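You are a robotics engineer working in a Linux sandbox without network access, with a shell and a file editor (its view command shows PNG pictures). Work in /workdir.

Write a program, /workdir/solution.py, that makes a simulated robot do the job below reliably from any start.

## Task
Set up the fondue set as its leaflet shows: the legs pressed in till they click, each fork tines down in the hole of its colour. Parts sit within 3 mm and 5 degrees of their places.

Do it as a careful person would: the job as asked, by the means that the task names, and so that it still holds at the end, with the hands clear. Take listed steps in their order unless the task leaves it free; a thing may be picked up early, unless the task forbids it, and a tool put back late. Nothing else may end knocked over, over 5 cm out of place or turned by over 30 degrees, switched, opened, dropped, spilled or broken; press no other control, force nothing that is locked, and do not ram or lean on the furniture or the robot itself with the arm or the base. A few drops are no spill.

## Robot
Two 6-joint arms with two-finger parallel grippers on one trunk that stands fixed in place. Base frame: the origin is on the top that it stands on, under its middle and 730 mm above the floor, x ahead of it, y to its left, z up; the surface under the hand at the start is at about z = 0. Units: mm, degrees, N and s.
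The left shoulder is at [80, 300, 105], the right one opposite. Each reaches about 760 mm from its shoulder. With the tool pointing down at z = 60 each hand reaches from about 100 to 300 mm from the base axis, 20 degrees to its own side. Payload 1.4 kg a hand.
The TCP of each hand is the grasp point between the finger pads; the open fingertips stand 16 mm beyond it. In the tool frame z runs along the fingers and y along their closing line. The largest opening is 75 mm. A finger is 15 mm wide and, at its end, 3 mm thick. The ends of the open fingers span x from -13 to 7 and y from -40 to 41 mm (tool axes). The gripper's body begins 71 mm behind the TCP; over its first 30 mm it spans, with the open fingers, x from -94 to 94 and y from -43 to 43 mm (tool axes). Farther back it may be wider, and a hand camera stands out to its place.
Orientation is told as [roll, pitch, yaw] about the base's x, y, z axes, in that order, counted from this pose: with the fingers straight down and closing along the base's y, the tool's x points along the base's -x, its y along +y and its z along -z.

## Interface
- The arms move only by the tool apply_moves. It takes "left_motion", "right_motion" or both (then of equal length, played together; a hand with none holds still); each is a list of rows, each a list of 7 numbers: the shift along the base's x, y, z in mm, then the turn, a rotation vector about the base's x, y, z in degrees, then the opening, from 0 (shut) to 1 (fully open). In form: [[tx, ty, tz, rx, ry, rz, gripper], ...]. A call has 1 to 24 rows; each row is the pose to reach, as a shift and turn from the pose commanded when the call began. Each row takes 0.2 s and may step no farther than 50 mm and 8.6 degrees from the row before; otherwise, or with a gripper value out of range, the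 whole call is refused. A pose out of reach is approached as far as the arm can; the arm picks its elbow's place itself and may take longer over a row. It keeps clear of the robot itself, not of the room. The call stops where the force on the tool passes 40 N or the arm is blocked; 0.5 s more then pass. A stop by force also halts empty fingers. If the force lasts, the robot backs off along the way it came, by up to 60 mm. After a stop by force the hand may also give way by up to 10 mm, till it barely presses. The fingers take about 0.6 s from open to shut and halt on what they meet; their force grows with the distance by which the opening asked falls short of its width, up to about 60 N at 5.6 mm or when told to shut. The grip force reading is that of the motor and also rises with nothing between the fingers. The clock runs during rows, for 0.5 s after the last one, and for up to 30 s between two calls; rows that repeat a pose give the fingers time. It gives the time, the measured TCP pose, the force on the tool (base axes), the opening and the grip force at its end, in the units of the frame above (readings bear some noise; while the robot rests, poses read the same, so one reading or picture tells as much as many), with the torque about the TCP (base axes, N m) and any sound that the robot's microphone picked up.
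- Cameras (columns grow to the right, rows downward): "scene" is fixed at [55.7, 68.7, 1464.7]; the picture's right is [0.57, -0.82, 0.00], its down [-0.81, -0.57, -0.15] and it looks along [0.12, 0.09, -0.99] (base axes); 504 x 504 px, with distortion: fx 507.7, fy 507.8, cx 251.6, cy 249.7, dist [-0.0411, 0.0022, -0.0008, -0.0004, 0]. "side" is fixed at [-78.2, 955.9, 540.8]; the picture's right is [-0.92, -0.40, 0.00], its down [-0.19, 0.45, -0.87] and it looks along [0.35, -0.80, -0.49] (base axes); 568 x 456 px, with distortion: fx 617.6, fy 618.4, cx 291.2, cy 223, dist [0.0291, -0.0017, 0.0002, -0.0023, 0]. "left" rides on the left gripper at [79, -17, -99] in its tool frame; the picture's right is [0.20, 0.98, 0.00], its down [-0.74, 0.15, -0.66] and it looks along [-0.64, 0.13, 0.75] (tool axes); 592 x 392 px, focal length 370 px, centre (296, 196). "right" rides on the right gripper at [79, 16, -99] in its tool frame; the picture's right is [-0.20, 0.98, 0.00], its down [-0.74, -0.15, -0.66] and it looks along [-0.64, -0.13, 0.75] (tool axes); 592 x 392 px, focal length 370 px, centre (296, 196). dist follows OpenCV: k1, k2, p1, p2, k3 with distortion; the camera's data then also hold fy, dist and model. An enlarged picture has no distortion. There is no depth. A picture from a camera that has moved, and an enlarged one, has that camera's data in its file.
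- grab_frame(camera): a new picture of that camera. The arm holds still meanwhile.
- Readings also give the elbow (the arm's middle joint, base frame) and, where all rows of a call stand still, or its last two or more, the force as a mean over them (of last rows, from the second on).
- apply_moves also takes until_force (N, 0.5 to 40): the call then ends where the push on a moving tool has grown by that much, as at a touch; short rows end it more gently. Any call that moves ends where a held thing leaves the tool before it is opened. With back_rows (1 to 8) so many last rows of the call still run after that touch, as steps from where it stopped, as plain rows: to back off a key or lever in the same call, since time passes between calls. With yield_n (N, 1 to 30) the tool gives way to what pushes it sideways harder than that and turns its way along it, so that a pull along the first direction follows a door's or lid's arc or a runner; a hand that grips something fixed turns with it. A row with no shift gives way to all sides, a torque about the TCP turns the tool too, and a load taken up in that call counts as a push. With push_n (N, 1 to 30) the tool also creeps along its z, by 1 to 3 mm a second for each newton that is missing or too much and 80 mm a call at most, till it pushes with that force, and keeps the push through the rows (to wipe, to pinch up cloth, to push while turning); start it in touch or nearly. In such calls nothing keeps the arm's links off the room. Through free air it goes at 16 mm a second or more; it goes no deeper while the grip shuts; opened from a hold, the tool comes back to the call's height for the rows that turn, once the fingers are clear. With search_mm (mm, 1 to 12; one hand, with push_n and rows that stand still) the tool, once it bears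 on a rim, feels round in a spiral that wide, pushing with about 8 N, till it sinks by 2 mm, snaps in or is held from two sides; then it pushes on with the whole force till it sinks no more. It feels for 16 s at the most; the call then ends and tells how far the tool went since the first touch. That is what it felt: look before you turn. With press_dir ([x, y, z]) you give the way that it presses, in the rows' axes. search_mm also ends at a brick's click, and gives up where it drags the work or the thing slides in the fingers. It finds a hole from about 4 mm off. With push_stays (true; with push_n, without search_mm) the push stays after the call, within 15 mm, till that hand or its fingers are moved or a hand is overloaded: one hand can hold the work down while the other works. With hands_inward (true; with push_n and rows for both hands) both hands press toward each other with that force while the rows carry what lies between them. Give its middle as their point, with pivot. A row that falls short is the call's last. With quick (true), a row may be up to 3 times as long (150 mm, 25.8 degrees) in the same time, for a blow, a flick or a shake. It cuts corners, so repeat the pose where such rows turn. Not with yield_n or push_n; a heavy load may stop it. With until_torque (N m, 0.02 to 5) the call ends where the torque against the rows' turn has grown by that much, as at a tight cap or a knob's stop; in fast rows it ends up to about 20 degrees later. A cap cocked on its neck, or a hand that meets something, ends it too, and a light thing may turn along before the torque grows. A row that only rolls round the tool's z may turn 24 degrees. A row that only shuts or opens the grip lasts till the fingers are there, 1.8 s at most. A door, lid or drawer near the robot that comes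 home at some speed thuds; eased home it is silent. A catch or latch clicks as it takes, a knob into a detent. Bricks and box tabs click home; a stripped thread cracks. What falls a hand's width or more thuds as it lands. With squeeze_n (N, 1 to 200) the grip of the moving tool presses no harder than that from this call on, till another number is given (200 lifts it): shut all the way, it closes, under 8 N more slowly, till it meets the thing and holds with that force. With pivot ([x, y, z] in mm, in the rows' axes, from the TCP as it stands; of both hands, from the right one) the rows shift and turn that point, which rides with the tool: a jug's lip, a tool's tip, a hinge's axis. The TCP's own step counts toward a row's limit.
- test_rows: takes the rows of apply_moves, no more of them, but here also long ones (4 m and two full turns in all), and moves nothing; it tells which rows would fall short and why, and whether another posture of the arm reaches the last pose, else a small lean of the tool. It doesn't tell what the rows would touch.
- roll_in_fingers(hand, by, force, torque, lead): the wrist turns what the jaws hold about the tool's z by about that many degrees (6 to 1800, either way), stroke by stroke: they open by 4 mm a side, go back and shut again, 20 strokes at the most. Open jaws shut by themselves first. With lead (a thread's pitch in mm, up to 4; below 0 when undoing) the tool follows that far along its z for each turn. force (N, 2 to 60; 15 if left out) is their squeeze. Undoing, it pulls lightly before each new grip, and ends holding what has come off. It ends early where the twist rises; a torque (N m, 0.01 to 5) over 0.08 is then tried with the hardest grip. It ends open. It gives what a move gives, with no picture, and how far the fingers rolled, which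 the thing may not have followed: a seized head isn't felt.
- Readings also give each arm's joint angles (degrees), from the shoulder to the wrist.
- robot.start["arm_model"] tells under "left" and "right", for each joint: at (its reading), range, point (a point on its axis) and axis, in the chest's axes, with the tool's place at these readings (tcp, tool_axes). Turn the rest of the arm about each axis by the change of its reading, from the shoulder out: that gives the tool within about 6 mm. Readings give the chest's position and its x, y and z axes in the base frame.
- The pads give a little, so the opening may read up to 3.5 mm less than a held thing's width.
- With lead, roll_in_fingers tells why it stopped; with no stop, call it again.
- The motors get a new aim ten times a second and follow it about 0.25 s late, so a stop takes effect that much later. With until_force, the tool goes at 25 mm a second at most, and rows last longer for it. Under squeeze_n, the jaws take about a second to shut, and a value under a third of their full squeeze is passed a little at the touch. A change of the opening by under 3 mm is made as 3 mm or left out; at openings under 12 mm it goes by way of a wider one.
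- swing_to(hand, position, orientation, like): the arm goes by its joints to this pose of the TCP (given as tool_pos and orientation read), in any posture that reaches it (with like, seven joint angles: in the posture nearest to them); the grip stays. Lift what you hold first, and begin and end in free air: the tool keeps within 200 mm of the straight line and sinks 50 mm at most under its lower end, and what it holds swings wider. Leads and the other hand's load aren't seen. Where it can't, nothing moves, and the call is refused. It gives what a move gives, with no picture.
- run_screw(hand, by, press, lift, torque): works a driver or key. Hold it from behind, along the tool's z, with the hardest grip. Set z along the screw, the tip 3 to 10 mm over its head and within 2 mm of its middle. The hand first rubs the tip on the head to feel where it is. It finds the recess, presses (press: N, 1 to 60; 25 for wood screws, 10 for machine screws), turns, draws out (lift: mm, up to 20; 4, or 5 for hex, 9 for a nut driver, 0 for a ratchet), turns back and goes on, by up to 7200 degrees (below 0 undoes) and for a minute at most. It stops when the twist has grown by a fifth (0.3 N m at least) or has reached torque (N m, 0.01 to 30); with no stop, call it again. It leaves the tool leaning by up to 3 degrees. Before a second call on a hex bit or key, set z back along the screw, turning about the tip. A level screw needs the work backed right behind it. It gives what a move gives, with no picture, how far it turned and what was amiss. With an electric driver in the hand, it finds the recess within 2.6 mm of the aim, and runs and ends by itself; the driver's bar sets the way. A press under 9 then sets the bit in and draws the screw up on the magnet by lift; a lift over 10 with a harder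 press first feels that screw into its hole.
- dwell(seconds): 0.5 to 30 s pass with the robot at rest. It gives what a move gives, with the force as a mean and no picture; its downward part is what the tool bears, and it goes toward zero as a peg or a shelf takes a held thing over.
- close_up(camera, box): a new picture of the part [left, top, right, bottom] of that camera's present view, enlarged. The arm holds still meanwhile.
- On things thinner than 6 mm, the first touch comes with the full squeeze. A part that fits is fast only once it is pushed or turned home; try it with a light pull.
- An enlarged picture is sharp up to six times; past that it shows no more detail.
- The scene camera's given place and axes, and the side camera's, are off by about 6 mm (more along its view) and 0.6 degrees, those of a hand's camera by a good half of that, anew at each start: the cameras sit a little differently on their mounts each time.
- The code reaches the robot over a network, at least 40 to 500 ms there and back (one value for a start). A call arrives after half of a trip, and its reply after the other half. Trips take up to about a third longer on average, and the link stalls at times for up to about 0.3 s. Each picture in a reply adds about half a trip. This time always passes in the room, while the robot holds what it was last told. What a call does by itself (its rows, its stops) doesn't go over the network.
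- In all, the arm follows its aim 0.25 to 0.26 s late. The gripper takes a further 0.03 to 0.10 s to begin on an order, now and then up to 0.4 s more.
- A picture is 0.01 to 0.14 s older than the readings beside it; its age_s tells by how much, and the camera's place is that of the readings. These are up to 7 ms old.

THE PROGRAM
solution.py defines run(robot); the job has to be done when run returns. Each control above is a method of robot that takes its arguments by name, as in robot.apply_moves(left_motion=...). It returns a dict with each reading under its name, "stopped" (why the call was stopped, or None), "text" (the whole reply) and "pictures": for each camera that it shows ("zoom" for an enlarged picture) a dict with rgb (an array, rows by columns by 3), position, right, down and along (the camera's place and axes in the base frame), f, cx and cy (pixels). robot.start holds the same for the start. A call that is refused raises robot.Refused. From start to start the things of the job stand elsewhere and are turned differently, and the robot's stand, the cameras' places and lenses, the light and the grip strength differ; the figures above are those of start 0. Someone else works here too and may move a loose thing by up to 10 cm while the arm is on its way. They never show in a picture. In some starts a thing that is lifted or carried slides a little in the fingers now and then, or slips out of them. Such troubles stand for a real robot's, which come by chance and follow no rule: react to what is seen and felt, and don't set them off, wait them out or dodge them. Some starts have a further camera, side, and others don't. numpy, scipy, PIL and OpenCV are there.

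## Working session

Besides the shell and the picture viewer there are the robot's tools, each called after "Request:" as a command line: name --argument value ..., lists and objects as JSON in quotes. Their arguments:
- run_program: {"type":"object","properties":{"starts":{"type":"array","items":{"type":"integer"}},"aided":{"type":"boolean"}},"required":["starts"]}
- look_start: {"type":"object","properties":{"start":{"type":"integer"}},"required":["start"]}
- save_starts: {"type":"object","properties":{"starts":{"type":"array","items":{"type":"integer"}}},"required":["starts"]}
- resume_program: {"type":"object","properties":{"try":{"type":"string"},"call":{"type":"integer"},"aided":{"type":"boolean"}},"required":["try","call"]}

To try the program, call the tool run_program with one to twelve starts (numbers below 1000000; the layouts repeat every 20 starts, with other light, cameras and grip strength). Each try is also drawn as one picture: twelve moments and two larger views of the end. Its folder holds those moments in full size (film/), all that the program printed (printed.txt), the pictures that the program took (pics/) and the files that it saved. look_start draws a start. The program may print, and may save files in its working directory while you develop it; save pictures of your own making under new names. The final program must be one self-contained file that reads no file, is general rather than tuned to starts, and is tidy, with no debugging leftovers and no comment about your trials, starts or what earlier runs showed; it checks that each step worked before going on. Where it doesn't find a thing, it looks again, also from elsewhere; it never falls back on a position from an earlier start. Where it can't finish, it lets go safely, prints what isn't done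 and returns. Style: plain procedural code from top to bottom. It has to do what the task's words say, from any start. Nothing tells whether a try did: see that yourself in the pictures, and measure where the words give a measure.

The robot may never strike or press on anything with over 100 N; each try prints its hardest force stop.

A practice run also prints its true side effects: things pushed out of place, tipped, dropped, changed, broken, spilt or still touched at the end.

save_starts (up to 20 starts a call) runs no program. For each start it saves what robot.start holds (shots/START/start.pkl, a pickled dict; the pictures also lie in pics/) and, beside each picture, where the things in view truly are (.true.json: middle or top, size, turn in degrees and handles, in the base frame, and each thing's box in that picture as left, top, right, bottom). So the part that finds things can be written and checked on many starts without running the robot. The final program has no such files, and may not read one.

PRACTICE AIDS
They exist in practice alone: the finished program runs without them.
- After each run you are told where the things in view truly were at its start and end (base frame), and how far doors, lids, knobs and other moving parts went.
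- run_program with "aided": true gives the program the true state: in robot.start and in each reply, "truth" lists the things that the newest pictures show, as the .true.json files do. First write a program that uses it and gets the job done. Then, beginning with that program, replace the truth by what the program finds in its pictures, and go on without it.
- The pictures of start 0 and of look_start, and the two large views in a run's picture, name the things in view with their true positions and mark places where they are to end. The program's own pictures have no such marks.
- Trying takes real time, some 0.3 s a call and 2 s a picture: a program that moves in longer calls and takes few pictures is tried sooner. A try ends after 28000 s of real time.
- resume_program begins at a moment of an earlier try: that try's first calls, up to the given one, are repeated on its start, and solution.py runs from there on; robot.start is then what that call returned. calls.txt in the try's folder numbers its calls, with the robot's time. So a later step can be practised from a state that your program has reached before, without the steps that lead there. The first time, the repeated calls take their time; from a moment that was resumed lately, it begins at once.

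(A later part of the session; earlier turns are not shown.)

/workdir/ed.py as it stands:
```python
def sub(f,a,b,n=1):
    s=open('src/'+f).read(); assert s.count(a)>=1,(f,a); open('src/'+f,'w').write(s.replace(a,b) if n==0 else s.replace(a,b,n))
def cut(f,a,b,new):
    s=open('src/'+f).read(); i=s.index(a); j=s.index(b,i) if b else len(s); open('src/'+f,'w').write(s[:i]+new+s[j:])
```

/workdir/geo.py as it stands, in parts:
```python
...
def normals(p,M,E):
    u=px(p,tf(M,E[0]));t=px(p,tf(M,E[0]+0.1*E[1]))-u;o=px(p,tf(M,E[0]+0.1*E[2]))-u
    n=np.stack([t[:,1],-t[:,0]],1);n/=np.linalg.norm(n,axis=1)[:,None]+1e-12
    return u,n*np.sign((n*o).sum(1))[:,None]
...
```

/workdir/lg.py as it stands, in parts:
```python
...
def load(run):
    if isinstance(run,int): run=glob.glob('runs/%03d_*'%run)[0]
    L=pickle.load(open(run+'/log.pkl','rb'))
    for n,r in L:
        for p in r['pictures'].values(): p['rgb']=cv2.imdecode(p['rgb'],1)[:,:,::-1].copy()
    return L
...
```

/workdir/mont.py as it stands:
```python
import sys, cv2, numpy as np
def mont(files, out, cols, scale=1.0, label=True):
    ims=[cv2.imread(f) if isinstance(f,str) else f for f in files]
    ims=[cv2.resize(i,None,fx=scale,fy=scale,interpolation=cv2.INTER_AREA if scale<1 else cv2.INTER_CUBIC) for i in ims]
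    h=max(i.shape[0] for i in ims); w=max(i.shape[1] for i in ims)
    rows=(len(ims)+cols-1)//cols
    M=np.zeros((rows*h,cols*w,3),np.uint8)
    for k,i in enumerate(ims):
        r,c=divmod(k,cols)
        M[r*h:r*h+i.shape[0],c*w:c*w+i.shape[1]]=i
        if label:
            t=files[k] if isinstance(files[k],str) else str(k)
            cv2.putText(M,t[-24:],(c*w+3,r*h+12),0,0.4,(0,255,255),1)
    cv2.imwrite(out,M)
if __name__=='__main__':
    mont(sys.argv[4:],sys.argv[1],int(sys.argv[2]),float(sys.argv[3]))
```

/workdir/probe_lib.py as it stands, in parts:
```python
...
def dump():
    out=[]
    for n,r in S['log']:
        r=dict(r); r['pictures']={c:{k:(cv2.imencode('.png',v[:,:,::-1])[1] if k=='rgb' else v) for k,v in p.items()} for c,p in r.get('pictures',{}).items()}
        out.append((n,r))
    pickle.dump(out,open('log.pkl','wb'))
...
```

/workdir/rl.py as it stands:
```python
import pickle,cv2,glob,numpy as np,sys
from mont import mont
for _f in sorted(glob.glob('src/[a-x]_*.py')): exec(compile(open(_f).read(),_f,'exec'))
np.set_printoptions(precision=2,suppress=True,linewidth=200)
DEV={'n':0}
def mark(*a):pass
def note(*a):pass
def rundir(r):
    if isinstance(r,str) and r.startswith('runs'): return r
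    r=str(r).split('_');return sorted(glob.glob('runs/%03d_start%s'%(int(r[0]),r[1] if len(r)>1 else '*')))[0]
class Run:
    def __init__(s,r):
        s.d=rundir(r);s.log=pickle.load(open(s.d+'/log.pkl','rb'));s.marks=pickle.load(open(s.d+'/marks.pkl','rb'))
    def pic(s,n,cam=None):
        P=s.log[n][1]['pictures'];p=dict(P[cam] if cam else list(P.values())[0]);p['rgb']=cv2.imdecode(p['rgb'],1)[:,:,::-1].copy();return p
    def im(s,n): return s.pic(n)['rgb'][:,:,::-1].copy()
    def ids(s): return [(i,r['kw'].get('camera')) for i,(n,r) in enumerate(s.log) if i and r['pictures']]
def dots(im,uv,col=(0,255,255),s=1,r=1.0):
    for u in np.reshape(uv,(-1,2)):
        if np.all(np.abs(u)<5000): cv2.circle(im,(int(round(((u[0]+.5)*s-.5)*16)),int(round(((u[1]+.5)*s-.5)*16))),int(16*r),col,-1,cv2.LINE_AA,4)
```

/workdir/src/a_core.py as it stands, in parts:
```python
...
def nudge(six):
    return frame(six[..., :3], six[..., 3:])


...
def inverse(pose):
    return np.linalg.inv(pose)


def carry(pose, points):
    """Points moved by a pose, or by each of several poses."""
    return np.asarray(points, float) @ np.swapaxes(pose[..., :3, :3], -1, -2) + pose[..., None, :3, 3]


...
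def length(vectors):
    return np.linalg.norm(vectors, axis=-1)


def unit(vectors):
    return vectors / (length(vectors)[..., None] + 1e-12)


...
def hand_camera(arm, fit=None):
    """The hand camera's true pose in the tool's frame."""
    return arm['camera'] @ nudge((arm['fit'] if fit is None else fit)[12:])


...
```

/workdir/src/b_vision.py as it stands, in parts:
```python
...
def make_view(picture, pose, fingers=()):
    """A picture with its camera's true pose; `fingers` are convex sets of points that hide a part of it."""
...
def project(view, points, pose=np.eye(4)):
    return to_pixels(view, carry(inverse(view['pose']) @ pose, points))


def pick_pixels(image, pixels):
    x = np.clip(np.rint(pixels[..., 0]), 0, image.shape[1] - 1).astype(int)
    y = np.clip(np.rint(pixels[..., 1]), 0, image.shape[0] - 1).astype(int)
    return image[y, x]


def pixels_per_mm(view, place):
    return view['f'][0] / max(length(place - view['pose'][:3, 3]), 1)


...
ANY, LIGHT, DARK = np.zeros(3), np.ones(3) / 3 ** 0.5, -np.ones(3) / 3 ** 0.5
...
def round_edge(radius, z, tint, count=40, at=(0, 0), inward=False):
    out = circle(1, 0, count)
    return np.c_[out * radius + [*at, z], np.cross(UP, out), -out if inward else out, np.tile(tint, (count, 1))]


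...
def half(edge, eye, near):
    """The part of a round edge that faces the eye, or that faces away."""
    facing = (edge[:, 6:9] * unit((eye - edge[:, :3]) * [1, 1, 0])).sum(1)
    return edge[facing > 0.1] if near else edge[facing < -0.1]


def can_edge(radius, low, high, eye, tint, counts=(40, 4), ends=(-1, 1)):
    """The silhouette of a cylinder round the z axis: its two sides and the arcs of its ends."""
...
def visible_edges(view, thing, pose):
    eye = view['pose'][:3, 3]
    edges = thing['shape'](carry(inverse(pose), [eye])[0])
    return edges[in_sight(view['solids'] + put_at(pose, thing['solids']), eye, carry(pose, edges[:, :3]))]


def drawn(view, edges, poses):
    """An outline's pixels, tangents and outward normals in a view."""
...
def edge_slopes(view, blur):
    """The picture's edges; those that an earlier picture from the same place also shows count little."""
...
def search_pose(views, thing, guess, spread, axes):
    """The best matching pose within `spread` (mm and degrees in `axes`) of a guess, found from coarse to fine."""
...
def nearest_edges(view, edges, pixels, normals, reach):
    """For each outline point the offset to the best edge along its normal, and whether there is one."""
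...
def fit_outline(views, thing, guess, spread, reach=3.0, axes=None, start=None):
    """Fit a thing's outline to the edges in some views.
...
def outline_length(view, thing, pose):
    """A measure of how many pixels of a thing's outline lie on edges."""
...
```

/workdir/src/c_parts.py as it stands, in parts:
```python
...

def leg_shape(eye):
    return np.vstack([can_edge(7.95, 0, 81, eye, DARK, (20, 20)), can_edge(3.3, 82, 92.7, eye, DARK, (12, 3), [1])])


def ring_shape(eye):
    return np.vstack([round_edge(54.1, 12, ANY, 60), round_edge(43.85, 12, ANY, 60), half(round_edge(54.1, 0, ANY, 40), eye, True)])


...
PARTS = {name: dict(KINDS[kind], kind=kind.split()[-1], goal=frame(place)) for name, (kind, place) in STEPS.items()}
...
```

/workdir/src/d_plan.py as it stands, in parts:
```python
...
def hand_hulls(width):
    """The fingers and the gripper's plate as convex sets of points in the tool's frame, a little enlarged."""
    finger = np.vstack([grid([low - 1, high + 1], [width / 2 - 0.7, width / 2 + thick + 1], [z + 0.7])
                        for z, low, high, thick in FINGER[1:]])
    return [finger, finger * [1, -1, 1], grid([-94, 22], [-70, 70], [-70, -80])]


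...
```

View /workdir/v/a.png

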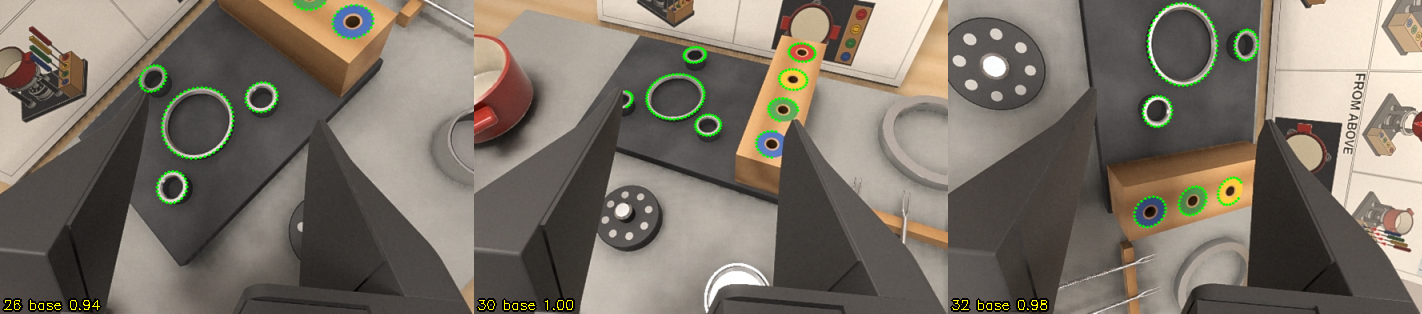

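```bash
cd /workdir && cat > sl1.py <<'E'
# gathers check_grip views -> sl1.pkl: (run, n, name, first, view, tool, held)
from rl import *
import re
out=[]
for d in sorted(glob.glob('runs/015_start*')):
    R=Run(d);arm=[m[2] for m in R.marks if m[1]=='arm'][-1];h=arm['hand'];prev=None
    for n,name in re.findall(r'\[(\d+)\] held (.*?) near',open(d+'/notes.txt').read()):
        n=int(n);f=[m[2][0] for m in R.marks if m[0]==n and m[1]=='fit'][0];tool=f[6]@inverse(hand_camera(arm))
        moves=[r for k,r in R.log[:n] if h+'_width' in r];first=min(r[h+'_grasp_force'] for r in moves[-4:])<20
        if first: held=inverse(tool)@f[7]
        out.append((d[-2:],n,name,first,R.log[n][1]['pictures'][h],f[6],tool,held,moves[-1][h+'_width']))
pickle.dump(out,open('sl1.pkl','wb'));print(len(out))
E
python3 sl1.py; cat > sl2.py <<'E'
from rl import *
D=pickle.load(open('sl1.pkl','rb'));rng=np.random.default_rng(1)
def olen(view,thing,pose,sat):
    edges=visible_edges(view,thing,pose);pixels,_,normals=drawn(view,edges,pose)
    stretch=length(project(view,edges[:,:3]+edges[:,3:6],pose)-pixels)
    sl=pick_pixels(edge_slopes(view,0.5),pixels);ac=sl[...,0]*normals[:,:1]+sl[...,1]*normals[:,1:]
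    fit=np.where(length(edges[:,9:])==0,length(ac),(ac*edges[:,9:]).sum(-1)*1.2)
    return (stretch*np.clip(fit,0,1)**sat*pick_pixels(view['clear'],pixels)).sum()+1
res=[]
for run,n,name,first,p,cam,tool,held,w in D:
    if first or PARTS[name]['kind'] in sys.argv[1:] or (PARTS[name]['kind'] in('fork','pot') and rng.random()<.6): continue
    p=dict(p,rgb=cv2.imdecode(p['rgb'],1)[:,:,::-1]);v=make_view(p,cam,[carry(tool,x) for x in hand_hulls(w)]);part=PARTS[name]
    for six in ([0]*6,[0,0,-4,0,0,0],[0,0,0,0,rng.choice([-5,5]),0]):
        guess=tool@nudge(np.array(six,float))@held
        near,_,_=fit_outline([v],part,guess,[2.5,.4,2.5,.7,1,.7],2.5,tool)
        start,match=search_pose([v],part,guess,[9,.7,12,2,14,2],tool)
        far,_,_=fit_outline([v],part,guess,[5,.5,6,1.2,7,1.2],1.5,tool,start)
        e=lambda P:length(((P-tool@held)[:3,3])[:2])
        res.append((run,n,part['kind'],six,e(guess),e(near),e(far),match,length((far-near)[:3,3]),[[f(v,part,P) for P in (guess,near,far)] for f in (outline_length,partial(olen,sat=2),partial(olen,sat=4))]))
pickle.dump(res,open('sl2.pkl','wb'))
E
time python3 sl2.py; cat > sl3.py <<'E'
from rl import *
res=pickle.load(open('sl2.pkl','rb'))
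for kind in ('cup','tin','lid','leg','ring','pot','fork'):
    print(kind)
    for m in range(3):
        s=''
        for nm,sel in (('none',lambda x:not any(x)),('z',lambda x:x[2]),('rot',lambda x:x[4])):
            r=[x for x in res if x[2]==kind and sel(x[3])];g=np.array([x[9][m][2]/x[9][m][1] for x in r]);g0=np.array([max(x[9][m][1:])/x[9][m][0] for x in r])
            s+=' %s far/near %s best/guess %s'%(nm,np.percentile(g,[50,90,100] if nm=='none' else [10,50]).round(2),np.percentile(g0,[50,100] if nm=='none' else [10,50]).round(1))
        print('  ',m,s.replace('  ',' '))
    for nm,sel in (('none',lambda x:not any(x)),('z',lambda x:x[2]),('rot',lambda x:x[4])):
        r=np.array([x[4:7] for x in res if x[2]==kind and sel(x[3])]);print('     xy err',nm,len(r),'guess/near/far',np.median(r,0).round(1),np.percentile(r,90,axis=0).round(1),end='')
    print()
E
python3 sl3.py
```

```text
305
cup
   0  none far/near [1.03 1.06 1.07] best/guess [1. 1.1] z far/near [1.  1.02] best/guess [2.1 2.3] rot far/near [1.36 1.47] best/guess [1.6 2.1]
   1  none far/near [1.03 1.07 1.08] best/guess [1. 1.1] z far/near [0.99 1.01] best/guess [2.5 2.7] rot far/near [1.16 1.3 ] best/guess [1.3 1.7]
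   2  none far/near [1.04 1.08 1.09] best/guess [1. 1.1] z far/near [0.98 1.01] best/guess [3.3 3.5] rot far/near [1.21 1.36] best/guess [1.4 2. ]
     xy err none 8 guess/near/far [0.  0.1 1.5] [0.  0.3 1.7]     xy err z 8 guess/near/far [0.4 1.4 0.9] [0.4 2.  1.7]     xy err rot 8 guess/near/far [2.3 1.2 1.4] [2.4 2.1 1.7]
tin
   0  none far/near [1. 1. 1.] best/guess [1. 1.] z far/near [1. 1.] best/guess [3.8 4.4] rot far/near [1.65 1.82] best/guess [1.8 2.1]
   1  none far/near [1.  1.  1.01] best/guess [1. 1.] z far/near [1. 1.] best/guess [2.9 3.8] rot far/near [1.23 1.32] best/guess [1.2 1.4]
   2  none far/near [1.  1.01 1.01] best/guess [1. 1.] z far/near [0.99 1. ] best/guess [3.6 5.4] rot far/near [1.3 1.43] best/guess [1.2 1.5]
     xy err none 8 guess/near/far [0.  0.1 0.1] [0.  0.2 0.2]     xy err z 8 guess/near/far [0.2 0.2 0.2] [0.5 0.3 0.2]     xy err rot 8 guess/near/far [3.3 3.3 0.1] [3.4 3.7 0.2]
lid
   0  none far/near [1.  1.  1.01] best/guess [1. 1.] z far/near [1. 1.] best/guess [5.5 6.1] rot far/near [1.32 1.4 ] best/guess [2. 2.5]
   1  none far/near [1.  1.01 1.02] best/guess [1. 1.] z far/near [1. 1.] best/guess [4.5 5. ] rot far/near [1.07 1.13] best/guess [1.4 1.6]
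   2  none far/near [1.  1.01 1.03] best/guess [1. 1.] z far/near [1. 1.] best/guess [7.4 9.1] rot far/near [1.09 1.14] best/guess [1.6 1.8]
     xy err none 8 guess/near/far [0.  0.1 0.1] [0.  0.1 0.1]     xy err z 8 guess/near/far [0.3 0.1 0.1] [0.4 0.2 0.1]     xy err rot 8 guess/near/far [3.1 1.5 0.1] [3.1 1.7 0.1]
leg
   0  none far/near [1.15 1.4 1.49] best/guess [1.2 1.8] z far/near [1.19 1.37] best/guess [1.3 1.5] rot far/near [0.98 1.18] best/guess [1.3 2.4]
   1  none far/near [1.28 1.57 1.61] best/guess [1.3 2. ] z far/near [1.21 1.66] best/guess [1.4 1.7] rot far/near [0.92 1.18] best/guess [1.2 1.9]
   2  none far/near [1.29 1.6 1.66] best/guess [1.4 2.3] z far/near [1.22 1.71] best/guess [1.4 1.8] rot far/near [0.94 1.21] best/guess [1.2 2. ]
     xy err none 27 guess/near/far [0.  0.3 5.3] [0. 1. 8.]     xy err z 27 guess/near/far [0.4 0.6 5.5] [0.8 1.1 8.5]     xy err rot 27 guess/near/far [6.4 5.9 5.6] [6.5 7.8 8.2]
ring
   0  none far/near [1. 1. 1.] best/guess [1. 1.] z far/near [1.2 1.71] best/guess [4.4 5.1] rot far/near [1.67 1.79] best/guess [2.8 3.4]
   1  none far/near [1. 1. 1.] best/guess [1. 1.] z far/near [1.12 1.43] best/guess [3.7 3.8] rot far/near [1.44 1.49] best/guess [2.6 3. ]
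   2  none far/near [1. 1. 1.] best/guess [1. 1.] z far/near [1.13 1.48] best/guess [4.3 4.8] rot far/near [1.52 1.58] best/guess [3.1 3.6]
     xy err none 4 guess/near/far [0.  0.  0.1] [0.  0.1 0.1]     xy err z 4 guess/near/far [0.7 0.7 0.1] [0.9 2.1 0.2]     xy err rot 4 guess/near/far [1.7 1.2 0.1] [1.8 1.5 0.1]
pot
   0  none far/near [1.  1.2 1.26] best/guess [1. 1.4] z far/near [1.13 1.54] best/guess [4.1 5.6] rot far/near [2.75 3.75] best/guess [5.4 7. ]
   1  none far/near [1.08 1.2 1.26] best/guess [1.1 1.3] z far/near [1.09 1.85] best/guess [ 6.5 11.5] rot far/near [3.31 5.21] best/guess [5. 7.2]
   2  none far/near [1.06 1.1 1.12] best/guess [1.1 1.4] z far/near [1.03 1.96] best/guess [ 9. 18.7] rot far/near [3.97 6.29] best/guess [ 5.2 13.2]
     xy err none 5 guess/near/far [0.  0.2 5.6] [0.  0.5 6. ]     xy err z 5 guess/near/far [1.3 1.3 5. ] [1.4 2.  5.9]     xy err rot 5 guess/near/far [5.  5.1 2.6] [5.2 6.4 5.1]
fork
   0  none far/near [1.01 1.06 1.52] best/guess [1.1 5.4] z far/near [0.97 1.01] best/guess [2.2 3. ] rot far/near [1.  1.09] best/guess [1.7 2. ]
   1  none far/near [1.  1.07 1.15] best/guess [1. 2.9] z far/near [0.94 1. ] best/guess [1.3 1.9] rot far/near [0.97 1. ] best/guess [1. 1.3]
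   2  none far/near [1.01 1.12 1.2 ] best/guess [1. 4.5] z far/near [0.91 1.01] best/guess [1.3 2.4] rot far/near [0.94 1. ] best/guess [1. 1.5]
     xy err none 22 guess/near/far [0.  0.5 3.5] [0.  1.7 8.4]     xy err z 22 guess/near/far [3.6 1.8 3.5] [ 3.7  3.9 10.1]     xy err rot 22 guess/near/far [12.9 12.5  4.1] [13.1 13.4 12.2]
real	1m12.560s
user	1m11.590s
sys	0m1.006s
```

```bash
cd /workdir && cat > sl4.py <<'E'
from rl import *
D=pickle.load(open('sl1.pkl','rb'));ims=[];seen=set()
for run,n,name,first,p,cam,tool,held,w in D[::-1]:
    if name!='leg 3' or first or run in seen or (tool@held)[2,3]>57: continue
    seen.add(run);im=cv2.imdecode(p['rgb'],1);p=dict(p,rgb=im[:,:,::-1]);v=make_view(p,cam,[carry(tool,x) for x in hand_hulls(w)])
    e=visible_edges(v,PARTS[name],tool@held);px,_,nm=drawn(v,e,tool@held);ok=pick_pixels(v['clear'],px)>0
    side=ok&(np.arange(len(e))<40);ins=pick_pixels(v['rgb'],px-nm*3)[side];out=pick_pixels(v['rgb'],px+nm*3)[side];dk=out.sum(1)<330
    print(run,'in',np.median(ins[dk],0).round(),'out',np.median(out[dk],0).round(),dk.sum(),side.sum())
    c=np.uint8(255*(im[30:250,220:380]/255.)**0.6);c=cv2.resize(c,None,fx=1.6,fy=1.6,interpolation=cv2.INTER_CUBIC);dots(c,px[ok][::3]-[220,30],s=1.6,r=.7);ims.append(c)
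mont(ims,'v/a.png',6,1,False)
E
python3 sl4.py
```

```text
57 in [29. 29. 30.] out [27. 29. 30.] 23 23
55 in [37. 35. 33.] out [35. 36. 37.] 24 25
48 in [48. 42. 37.] out [45. 41. 38.] 22 23
46 in [35. 34. 34.] out [33. 34. 36.] 22 23
44 in [42. 38. 35.] out [33. 29. 29.] 22 23
43 in [34. 33. 33.] out [26. 25. 24.] 23 23
42 in [35. 33. 30.] out [36. 35. 32.] 23 23
```

View /workdir/v/a.png

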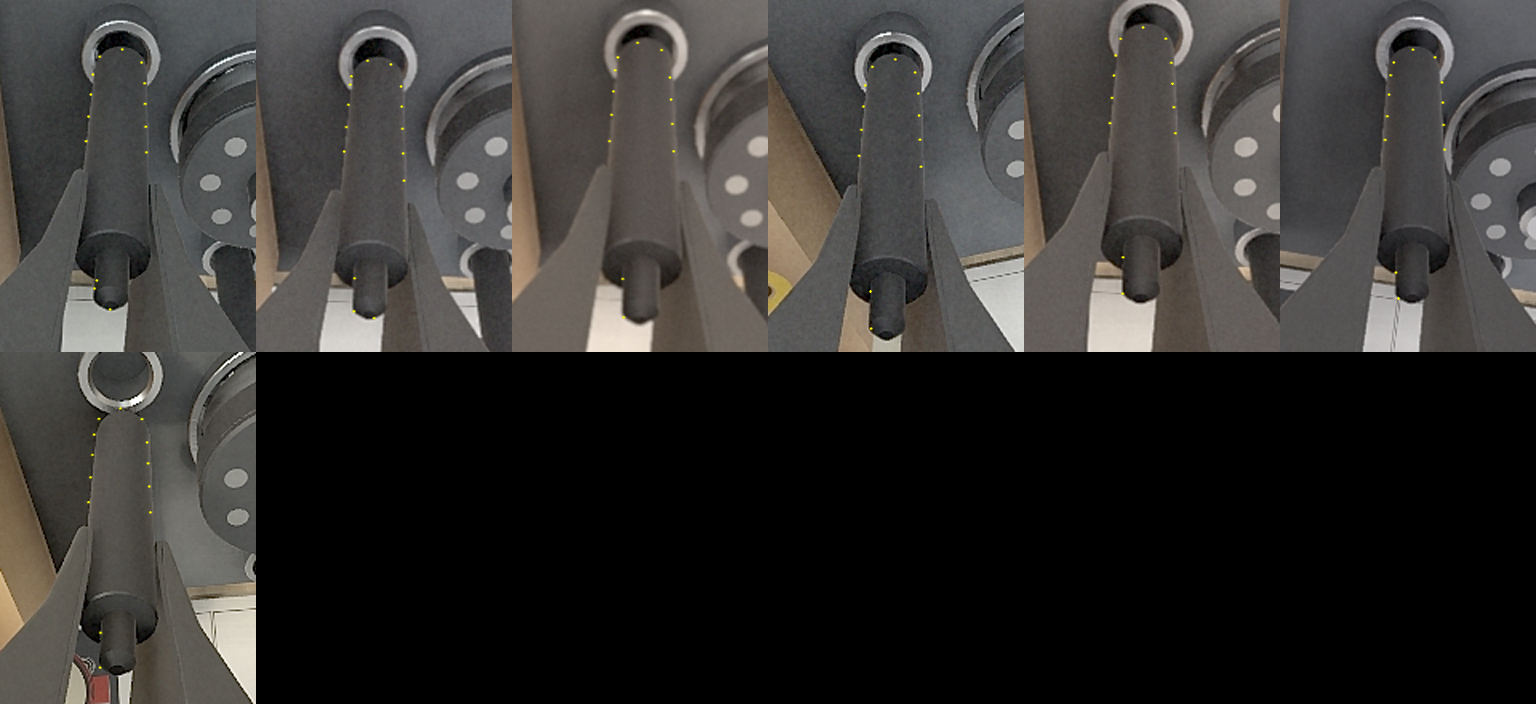

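```bash
cd /workdir && python3 - <<'E'
from ed import *
cut('c_parts.py',"def leg_shape","def ring_shape",'''def leg_shape(eye, tint=DARK):
    shoulder = [half(round_edge(7.8, 81.2, ANY, 30), eye, True)] if eye[2] > 90 and length(eye) < 230 else []
    return np.vstack([can_edge(7.95, 0, 81, eye, tint, (20, 20)), can_edge(3.3, 82, 92.7, eye, tint, (12, 3), [1]), *shoulder])


''')
s=open('sl2.py').read().replace("part=PARTS[name]\n","part=dict(PARTS[name],shape=partial(leg_shape,tint=ANY)) if 'leg' in name else PARTS[name]\n");open('sl2.py','w').write(s)
s=open('sl3.py').read().replace("for kind in ('cup','tin','lid','leg','ring','pot','fork')","for kind in sys.argv[1:]");open('sl3.py','w').write(s)
E
python3 sl2.py cup tin lid ring pot fork; python3 sl3.py leg
```

```text
leg
   0  none far/near [1.01 1.14 1.23] best/guess [1.2 1.6] z far/near [0.96 1.23] best/guess [1.6 1.9] rot far/near [1.  1.14] best/guess [1.2 1.9]
   1  none far/near [1.08 1.19 1.22] best/guess [1.2 1.7] z far/near [1.09 1.36] best/guess [1.6 1.8] rot far/near [0.99 1.15] best/guess [1.1 1.5]
   2  none far/near [1.12 1.26 1.33] best/guess [1.3 2.1] z far/near [1.11 1.52] best/guess [1.9 2.2] rot far/near [1.  1.17] best/guess [1.2 1.8]
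     xy err none 27 guess/near/far [0.  0.7 3.9] [0.  1.8 7.3]     xy err z 27 guess/near/far [0.4 2.5 4.8] [0.8 3.1 7.2]     xy err rot 27 guess/near/far [6.4 5.4 4.7] [6.5 7.  7.2]
```

```bash
cd /workdir && cat > sl5.py <<'E'
from rl import *
D=pickle.load(open('sl1.pkl','rb'));rng=np.random.default_rng(1)
def gripped_leg_shape(eye):
    return np.vstack([can_edge(7.95, 0, 81, eye, ANY, (12, 8), [-1]), round_edge(7.8, 81.3, ANY, 30), can_edge(3.3, 82, 92.7, eye, ANY, (24, 4), [1])])
part=dict(PARTS['leg 1'],shape=gripped_leg_shape);ims=[];res=[];rs=[]
for run,n,name,first,p,cam,tool,held,w in D:
    if 'leg' not in name: continue
    im=cv2.imdecode(p['rgb'],1);p=dict(p,rgb=im[:,:,::-1]);v=make_view(p,cam,[])
    if first:
        e=visible_edges(v,part,tool@held);px,_,nm=drawn(v,e,tool@held);o,f=nearest_edges(v,e,px,nm,3);sc=np.array([pixels_per_mm(v,x) for x in carry(tool@held,e[:,:3])])
        rs.append(np.c_[e[:,2],e[:,8],(e[:,6:9]*unit(carry(inverse(tool@held),[cam[:3,3]])*[1,1,0])).sum(1),o/sc][f])
        if len(ims)<6 and name=='leg 2':
            c=np.uint8(255*(im[150:270,255:335]/255.)**0.6);c=cv2.resize(c,None,fx=3,fy=3,interpolation=cv2.INTER_CUBIC);dots(c,px-[255,150],s=3,r=.9);ims.append(c)
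    for six in ([0]*6,[0,0,-4,0,0,0],[0,0,0,0,rng.choice([-5,5]),0]):
        guess=tool@nudge(np.array(six,float))@held
        near,_,_=fit_outline([v],part,guess,[2.5,.4,2.5,.7,1,.7],2.5,tool)
        start,match=search_pose([v],part,guess,[9,.7,12,2,14,2],tool)
        far,_,_=fit_outline([v],part,guess,[5,.5,6,1.2,7,1.2],1.5,tool,start)
        e=lambda P:length(((P-tool@held)[:3,3])[:2])
        res.append((run,n,'first' if first else 'leg',six,e(guess),e(near),e(far),match,length((far-near)[:3,3]),[[outline_length(v,part,P) for P in (guess,near,far)]]*3))
pickle.dump(res,open('sl2.pkl','wb'));mont(ims,'v/a.png',6,1,False);r=np.vstack(rs)
for nm,s in (('foot',r[:,0]<.1),('sides',(r[:,0]>1)&(r[:,0]<80)),('shoulder near',(abs(r[:,0]-81.3)<.1)&(r[:,2]>.6)),('shoulder side',(abs(r[:,0]-81.3)<.1)&(abs(r[:,2])<.5)),('shoulder far',(abs(r[:,0]-81.3)<.1)&(r[:,2]<-.6)),('pin',(r[:,0]>82)&(r[:,0]<92)),('tip',(r[:,0]>92)&(r[:,2]<-.7))): print(nm,s.sum(),np.percentile(r[s,3],[25,50,75]))
E
python3 sl5.py; python3 sl3.py first leg | grep -v "^   [12]"
```

```text
foot 216 [-0.04  0.03  0.36]
sides 660 [-0.25 -0.05  0.06]
shoulder near 345 [-0.32 -0.22 -0.13]
shoulder side 417 [-0.08  0.12  0.37]
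shoulder far 218 [-0.12 -0.01  0.15]
pin 331 [0.02 0.16 0.33]
tip 251 [0.02 0.16 0.31]
first
   0  none far/near [1.  1.03 1.96] best/guess [1.1 2.2] z far/near [1.02 1.57] best/guess [1.7 2. ] rot far/near [1.01 1.2 ] best/guess [1.4 1.6]
     xy err none 42 guess/near/far [0.  0.3 0.5] [0.  1.  9.5]     xy err z 42 guess/near/far [0.4 1.8 0.4] [ 0.7  2.8 11.7]     xy err rot 42 guess/near/far [6.4 6.4 0.4] [6.5 7.3 9.3]
leg
   0  none far/near [0.98 1.03 1.05] best/guess [1.2 1.4] z far/near [1.01 1.63] best/guess [1.8 2. ] rot far/near [1.  1.12] best/guess [1.3 1.5]
     xy err none 27 guess/near/far [0.  0.9 4.8] [0.  1.6 8. ]     xy err z 27 guess/near/far [0.4 2.2 4.5] [0.8 3.  8.6]     xy err rot 27 guess/near/far [6.4 6.5 5.1] [6.5 7.4 8.4]
```

```bash
cd /workdir && wc -l src/*.py && cat mk.sh ed.py nt.sh && cat src/a_core.py
```

```text
  271 src/a_core.py
  232 src/b_vision.py
  135 src/c_parts.py
  175 src/d_plan.py
  195 src/e_look.py
  160 src/f_find.py
  191 src/g_steps.py
   88 src/h_job.py
   45 src/z_dev.py
 1492 total
#!/bin/bash
cd /workdir; cat src/[a-x]_*.py "$@" src/z_dev.py > solution.py && python3 -m py_compile solution.py && wc -l solution.py
python3 chk.py
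def sub(f,a,b,n=1):
    s=open('src/'+f).read(); assert s.count(a)>=1,(f,a); open('src/'+f,'w').write(s.replace(a,b) if n==0 else s.replace(a,b,n))
def cut(f,a,b,new):
    s=open('src/'+f).read(); i=s.index(a); j=s.index(b,i) if b else len(s); open('src/'+f,'w').write(s[:i]+new+s[j:])
#!/bin/bash
# nt.sh run_start from to [grep -v pattern]
f=$(ls -d runs/$(printf %03d ${1%_*})_start${1#*_})/notes.txt
awk -v a=$2 -v b=$3 '{n=$1; gsub(/[][]/,"",n); if(n+0>=a && n+0<=b && $1 ~ /^\[/) print}' $f | grep -Ev "${4:-route}" | sed 's/  */ /g; s/\[ /[/g; s/ \]/]/g' | cut -c1-${W:-190}
from functools import partial

import cv2
import numpy as np
from scipy.ndimage import map_coordinates
from scipy.optimize import least_squares
from scipy.spatial.transform import Rotation

# ------------------------------------------------------------------ geometry

DOWN = np.diag([-1.0, 1.0, -1.0, 1.0])
UP = np.array([0.0, 0.0, 1.0])


class Failed(Exception):
    """A step did not work; the message says why."""


def frame(place=(0, 0, 0), turn=(0, 0, 0)):
    """Pose(s) from a place and a rotation vector in degrees."""
    place, turn = np.broadcast_arrays(np.asarray(place, float), np.asarray(turn, float))
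    pose = np.tile(np.eye(4), place.shape[:-1] + (1, 1))
    pose[..., :3, :3] = Rotation.from_rotvec(turn.reshape(-1, 3) * np.pi / 180).as_matrix().reshape(turn.shape + (3,))
    pose[..., :3, 3] = place
    return pose


def about(axis, degrees):
    """Rotation(s) about the x, y or z axis."""
    return frame(turn=np.multiply.outer(degrees, np.eye(3)['xyz'.index(axis)]))


def tilt(yaw, pitch=0, roll=0):
    """The tool pointing down, leant forward by `pitch` and turned by `yaw`."""
    return about('z', yaw) @ about('y', -np.asarray(pitch)) @ about('x', roll) @ DOWN


def nudge(six):
    return frame(six[..., :3], six[..., 3:])


def six_of(pose):
    turn = Rotation.from_matrix(pose[..., :3, :3]).as_rotvec(degrees=True)
    return np.concatenate([pose[..., :3, 3], turn], -1)


def inverse(pose):
    return np.linalg.inv(pose)


def carry(pose, points):
    """Points moved by a pose, or by each of several poses."""
    return np.asarray(points, float) @ np.swapaxes(pose[..., :3, :3], -1, -2) + pose[..., None, :3, 3]


def raised(pose, height):
    return frame([0, 0, height]) @ pose


def length(vectors):
    return np.linalg.norm(vectors, axis=-1)


def unit(vectors):
    return vectors / (length(vectors)[..., None] + 1e-12)


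def heading(vector):
    return np.degrees(np.arctan2(vector[1], vector[0]))


def angle(a, b):
    return np.degrees(np.arccos(np.clip((unit(a) * unit(b)).sum(-1), -1, 1)))


def swung(pose, axis, direction):
    """The pose turned the shortest way, about its origin, till one of its axes has that direction."""
    turn = unit(np.cross(pose[:3, axis], direction)) * angle(pose[:3, axis], direction)
    return frame(pose[:3, 3], turn) @ frame(-pose[:3, 3]) @ pose


def circle(radius, z=0.0, count=16):
    a = np.linspace(0, 2 * np.pi, count, endpoint=False)
    return np.stack([radius * np.cos(a), radius * np.sin(a), np.full(count, float(z))], 1)


def grid(*axes):
    return np.stack(np.meshgrid(*axes, indexing='ij'), -1).reshape(-1, len(axes)).astype(float)


# ------------------------------------------------------------------ the arm's model

JOINTS = [0, 1, 3, 4, 5, 6]
# What is calibrated, with its expected size: joint zeros, the arm's mount, the camera's mount.
FIT_SPREAD = np.array([2, 1, 1, 4, 4, 4, 12, 12, 8, 0.6, 0.6, 0.01, 3, 3, 5, 0.3, 0.3, 0.3])


def read_tool(reply, hand):
    turn = Rotation.from_euler('xyz', reply[hand + '_orientation'], degrees=True).as_rotvec(degrees=True)
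    return frame(reply[hand + '_tool_pos'], turn) @ DOWN


def read_camera(picture):
    axes = np.array([picture['right'], picture['down'], picture['along']]).T
    return frame(picture['position'], Rotation.from_matrix(axes).as_rotvec(degrees=True))


def describe_arm(robot, hand):
    """Link lengths, limits and present state of one arm."""
    model = robot.start['arm_model'][hand]
    chest = np.array(robot.start['chest position'])
    points, axes = np.array(model['point'])[JOINTS] + chest, np.array(model['axis'])[JOINTS]
    angles = np.array(model['at'])[JOINTS]
    wrist = points[5] + axes[5] * (axes[5] @ (points[4] - points[5]))
    forearm = points[3] - points[2]
    tool = read_tool(robot.start, hand)
    camera = inverse(tool) @ read_camera(robot.start['pictures'][hand])
    camera[:3, 3] = [79, 16.4 * np.sign(camera[1, 3]), -100.3]
    return {
        'robot': robot, 'hand': hand, 'sign': np.sign(axes[0, 2]),
        'foot': np.array([*points[0, :2], 0]), 'shoulder': (length((points[1] - points[0])[:2]), points[1, 2]),
        'links': (length(points[2] - points[1]), length(forearm), length(wrist - points[3])),
        'crank': angle(forearm, UP) - angles[1] - angles[2],
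        'wrist': np.array(model['tool_axes']) @ (wrist - chest - model['tcp']),
        'limits': np.array(model['range'])[JOINTS],
        'camera': camera, 'fit': np.zeros(len(FIT_SPREAD)),
        'command': tool, 'reading': tool, 'reply': robot.start, 'opening': 75.0, 'holds': None, 'held': None,
        'slid': False, 'lost': False, 'clicked': False}


def link_points(arm, q):
    """Shoulder, elbow and the two wrist joints for joint angles q."""
    azimuth = np.radians(arm['sign'] * q[..., 0])
    slopes = np.radians([q[..., 1], q[..., 1] + q[..., 2] + arm['crank'], q[..., 1:4].sum(-1)])
    radius, z = (np.full(azimuth.shape, v) for v in arm['shoulder'])
    points = []
    for link, slope in zip((0, *arm['links']), (0, *slopes)):
        radius, z = radius + link * np.sin(slope), z + link * np.cos(slope)
        points.append(arm['foot'] + np.stack([radius * np.cos(azimuth), radius * np.sin(azimuth), z], -1))
    return np.stack(points, -2)


def forward(arm, q):
    sign = arm['sign']
    return (frame(link_points(arm, q)[..., 3, :]) @ about('z', sign * q[..., 0]) @ about('y', q[..., 1:4].sum(-1) - 180)
            @ about('x', sign * (90 - q[..., 4])) @ about('z', -sign * q[..., 5]) @ DOWN @ frame(-arm['wrist']))


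def backward(arm, tool):
    """Joint angles for tool pose(s); the elbow's angle is far out of range where it can't reach."""
    upper, fore, short = arm['links']
    wrist = carry(tool, [arm['wrist']])[..., 0, :] - arm['foot']
    azimuth = np.degrees(np.arctan2(wrist[..., 1], wrist[..., 0]))
    rest = (about('z', -azimuth) @ tool @ DOWN)[..., :3, :3]
    pitch = np.arctan2(rest[..., 0, 2], rest[..., 2, 2])
    swing = np.degrees(np.arcsin(np.clip(rest[..., 1, 2], -1, 1)))
    roll = np.degrees(np.arctan2(rest[..., 1, 0], rest[..., 1, 1]))
    out = length(wrist[..., :2]) + short * np.sin(pitch) - arm['shoulder'][0]
    high = wrist[..., 2] + short * np.cos(pitch) - arm['shoulder'][1]
    cosine = (out ** 2 + high ** 2 - upper ** 2 - fore ** 2) / (2 * upper * fore)
    bend = np.arccos(np.clip(cosine, -1, 1))
    lean = np.degrees(np.arctan2(out, high) - np.arctan2(fore * np.sin(bend), upper + fore * np.cos(bend)))
    elbow = np.where(cosine > 0.985, -90.0, np.degrees(bend) - arm['crank'])
    sign = arm['sign']
    return np.stack([sign * azimuth, lean, elbow, np.degrees(pitch) + 180 - lean - elbow,
                     90 + sign * swing, -sign * roll], -1)


def mount(arm, fit):
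    return frame(arm['foot']) @ nudge(fit[6:12]) @ frame(-arm['foot'])


def true_tool(arm, q, fit=None):
    """Where the tool truly is when the motors read q."""
    fit = arm['fit'] if fit is None else fit
    return mount(arm, fit) @ forward(arm, q + fit[:6])


def hand_camera(arm, fit=None):
    """The hand camera's true pose in the tool's frame."""
    return arm['camera'] @ nudge((arm['fit'] if fit is None else fit)[12:])


def motor_angles(arm, tool):
    return backward(arm, inverse(mount(arm, arm['fit'])) @ tool) - arm['fit'][:6]


def joint_room(arm, q):
    """Degrees left to the nearest joint limit."""
    return np.minimum(q - arm['limits'][:, 0], arm['limits'][:, 1] - q).min(-1)


def angles_now(arm):
    return backward(arm, arm['reading'])


def tool_now(arm):
    return true_tool(arm, angles_now(arm))


def width_now(arm):
    return arm['reply'][arm['hand'] + '_width']


def tool_aim(arm):
    return true_tool(arm, backward(arm, arm['command']))


# ------------------------------------------------------------------ moving

def play(arm, angles):
    """Send the arm through these motor angles, one a row."""
    hand, poses = arm['hand'], forward(arm, np.array(angles))
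    for first in range(0, len(poses), 24):
        part = poses[first:first + 24]
        turns = six_of(part @ inverse(arm['command']))[:, 3:]
        rows = np.c_[part[:, :3, 3] - arm['command'][:3, 3], turns, np.full(len(part), arm['opening'] / 75)]
        try:
            reply = arm['robot'].apply_moves(**{hand + '_motion': rows.tolist()})
        except arm['robot'].Refused as why:
            raise Failed(f'a move was refused ({why})')
        arm.update(reply=reply, reading=read_tool(reply, hand), command=part[-1])
        note('play', hand, len(part), reply['clock'], 'at', tool_now(arm)[:3, 3], 'lag', arm['reading'][:3, 3] - part[-1][:3, 3], 'F', reply[hand + '_contact_force'], 'w', reply[hand + '_width'], reply[hand + '_grasp_force'], extra(reply))  # dbg
        arm['clicked'] |= any(word in str(reply.get('heard')) for word in ('snap', 'click'))
        stopped = reply['stopped'] or 'out of reach' in reply['text']
        if stopped:
            arm['command'] = arm['reading']
        if arm['holds'] and arm['opening'] == 0 and width_now(arm) < PARTS[arm['holds']]['width'] * 0.4:
            name, arm['holds'], arm['lost'] = arm['holds'], None, True
            raise Failed(f'the {name} slipped out of the fingers')
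        if stopped:
            raise Failed('the arm was stopped on its way')


def paced(arm, dense, speed):
    """Rows along a dense list of motor angles: about `speed` mm a row at most, easing in and out."""
    poses = forward(arm, dense)
    steps = six_of(inverse(poses[:-1]) @ poses[1:])
    joint_steps = np.abs(np.diff(dense, axis=0)).max(1)
    cost = np.max([length(steps[:, :3]) / speed, length(steps[:, 3:]) / 6.5, joint_steps / 9], 0)
    cost = np.r_[0, np.cumsum(cost + 1e-9)]
    count = int(cost[-1] * 1.15) + 2
    rate = np.minimum(np.minimum(np.arange(1, count + 1), np.arange(count, 0, -1)) / 2, 1)
    marks = np.cumsum(rate) / rate.sum() * cost[-1]
    return np.stack([np.interp(marks, cost, joint) for joint in dense.T], 1)


def straight(start, end, count=24):
    """Poses along a straight line."""
    share = np.linspace(0, 1, count)[:, None]
    return start @ nudge(share * six_of(inverse(start) @ end))


def glide(arm, tool, speed):
    """Move the tool along a straight line."""
    dense = motor_angles(arm, straight(tool_aim(arm), tool))
    if joint_room(arm, dense[1:]).min() < min(0.3, joint_room(arm, dense[0]) - 0.1):
        raise Failed('a straight move is out of reach')
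    play(arm, paced(arm, dense, speed))


def rebase(arm):
    """In free air: count most of the gap between command and reading as lasting, so that the next move makes up for it."""
    gap = six_of(inverse(arm['command']) @ arm['reading'])
    arm['command'] = arm['command'] @ nudge(gap * (1 - 0.4 / max(length(gap[:3]), 1)))


def set_opening(arm, opening):
    arm['opening'] = float(opening)
    play(arm, [backward(arm, arm['command'])] * 2)
    return width_now(arm)
```

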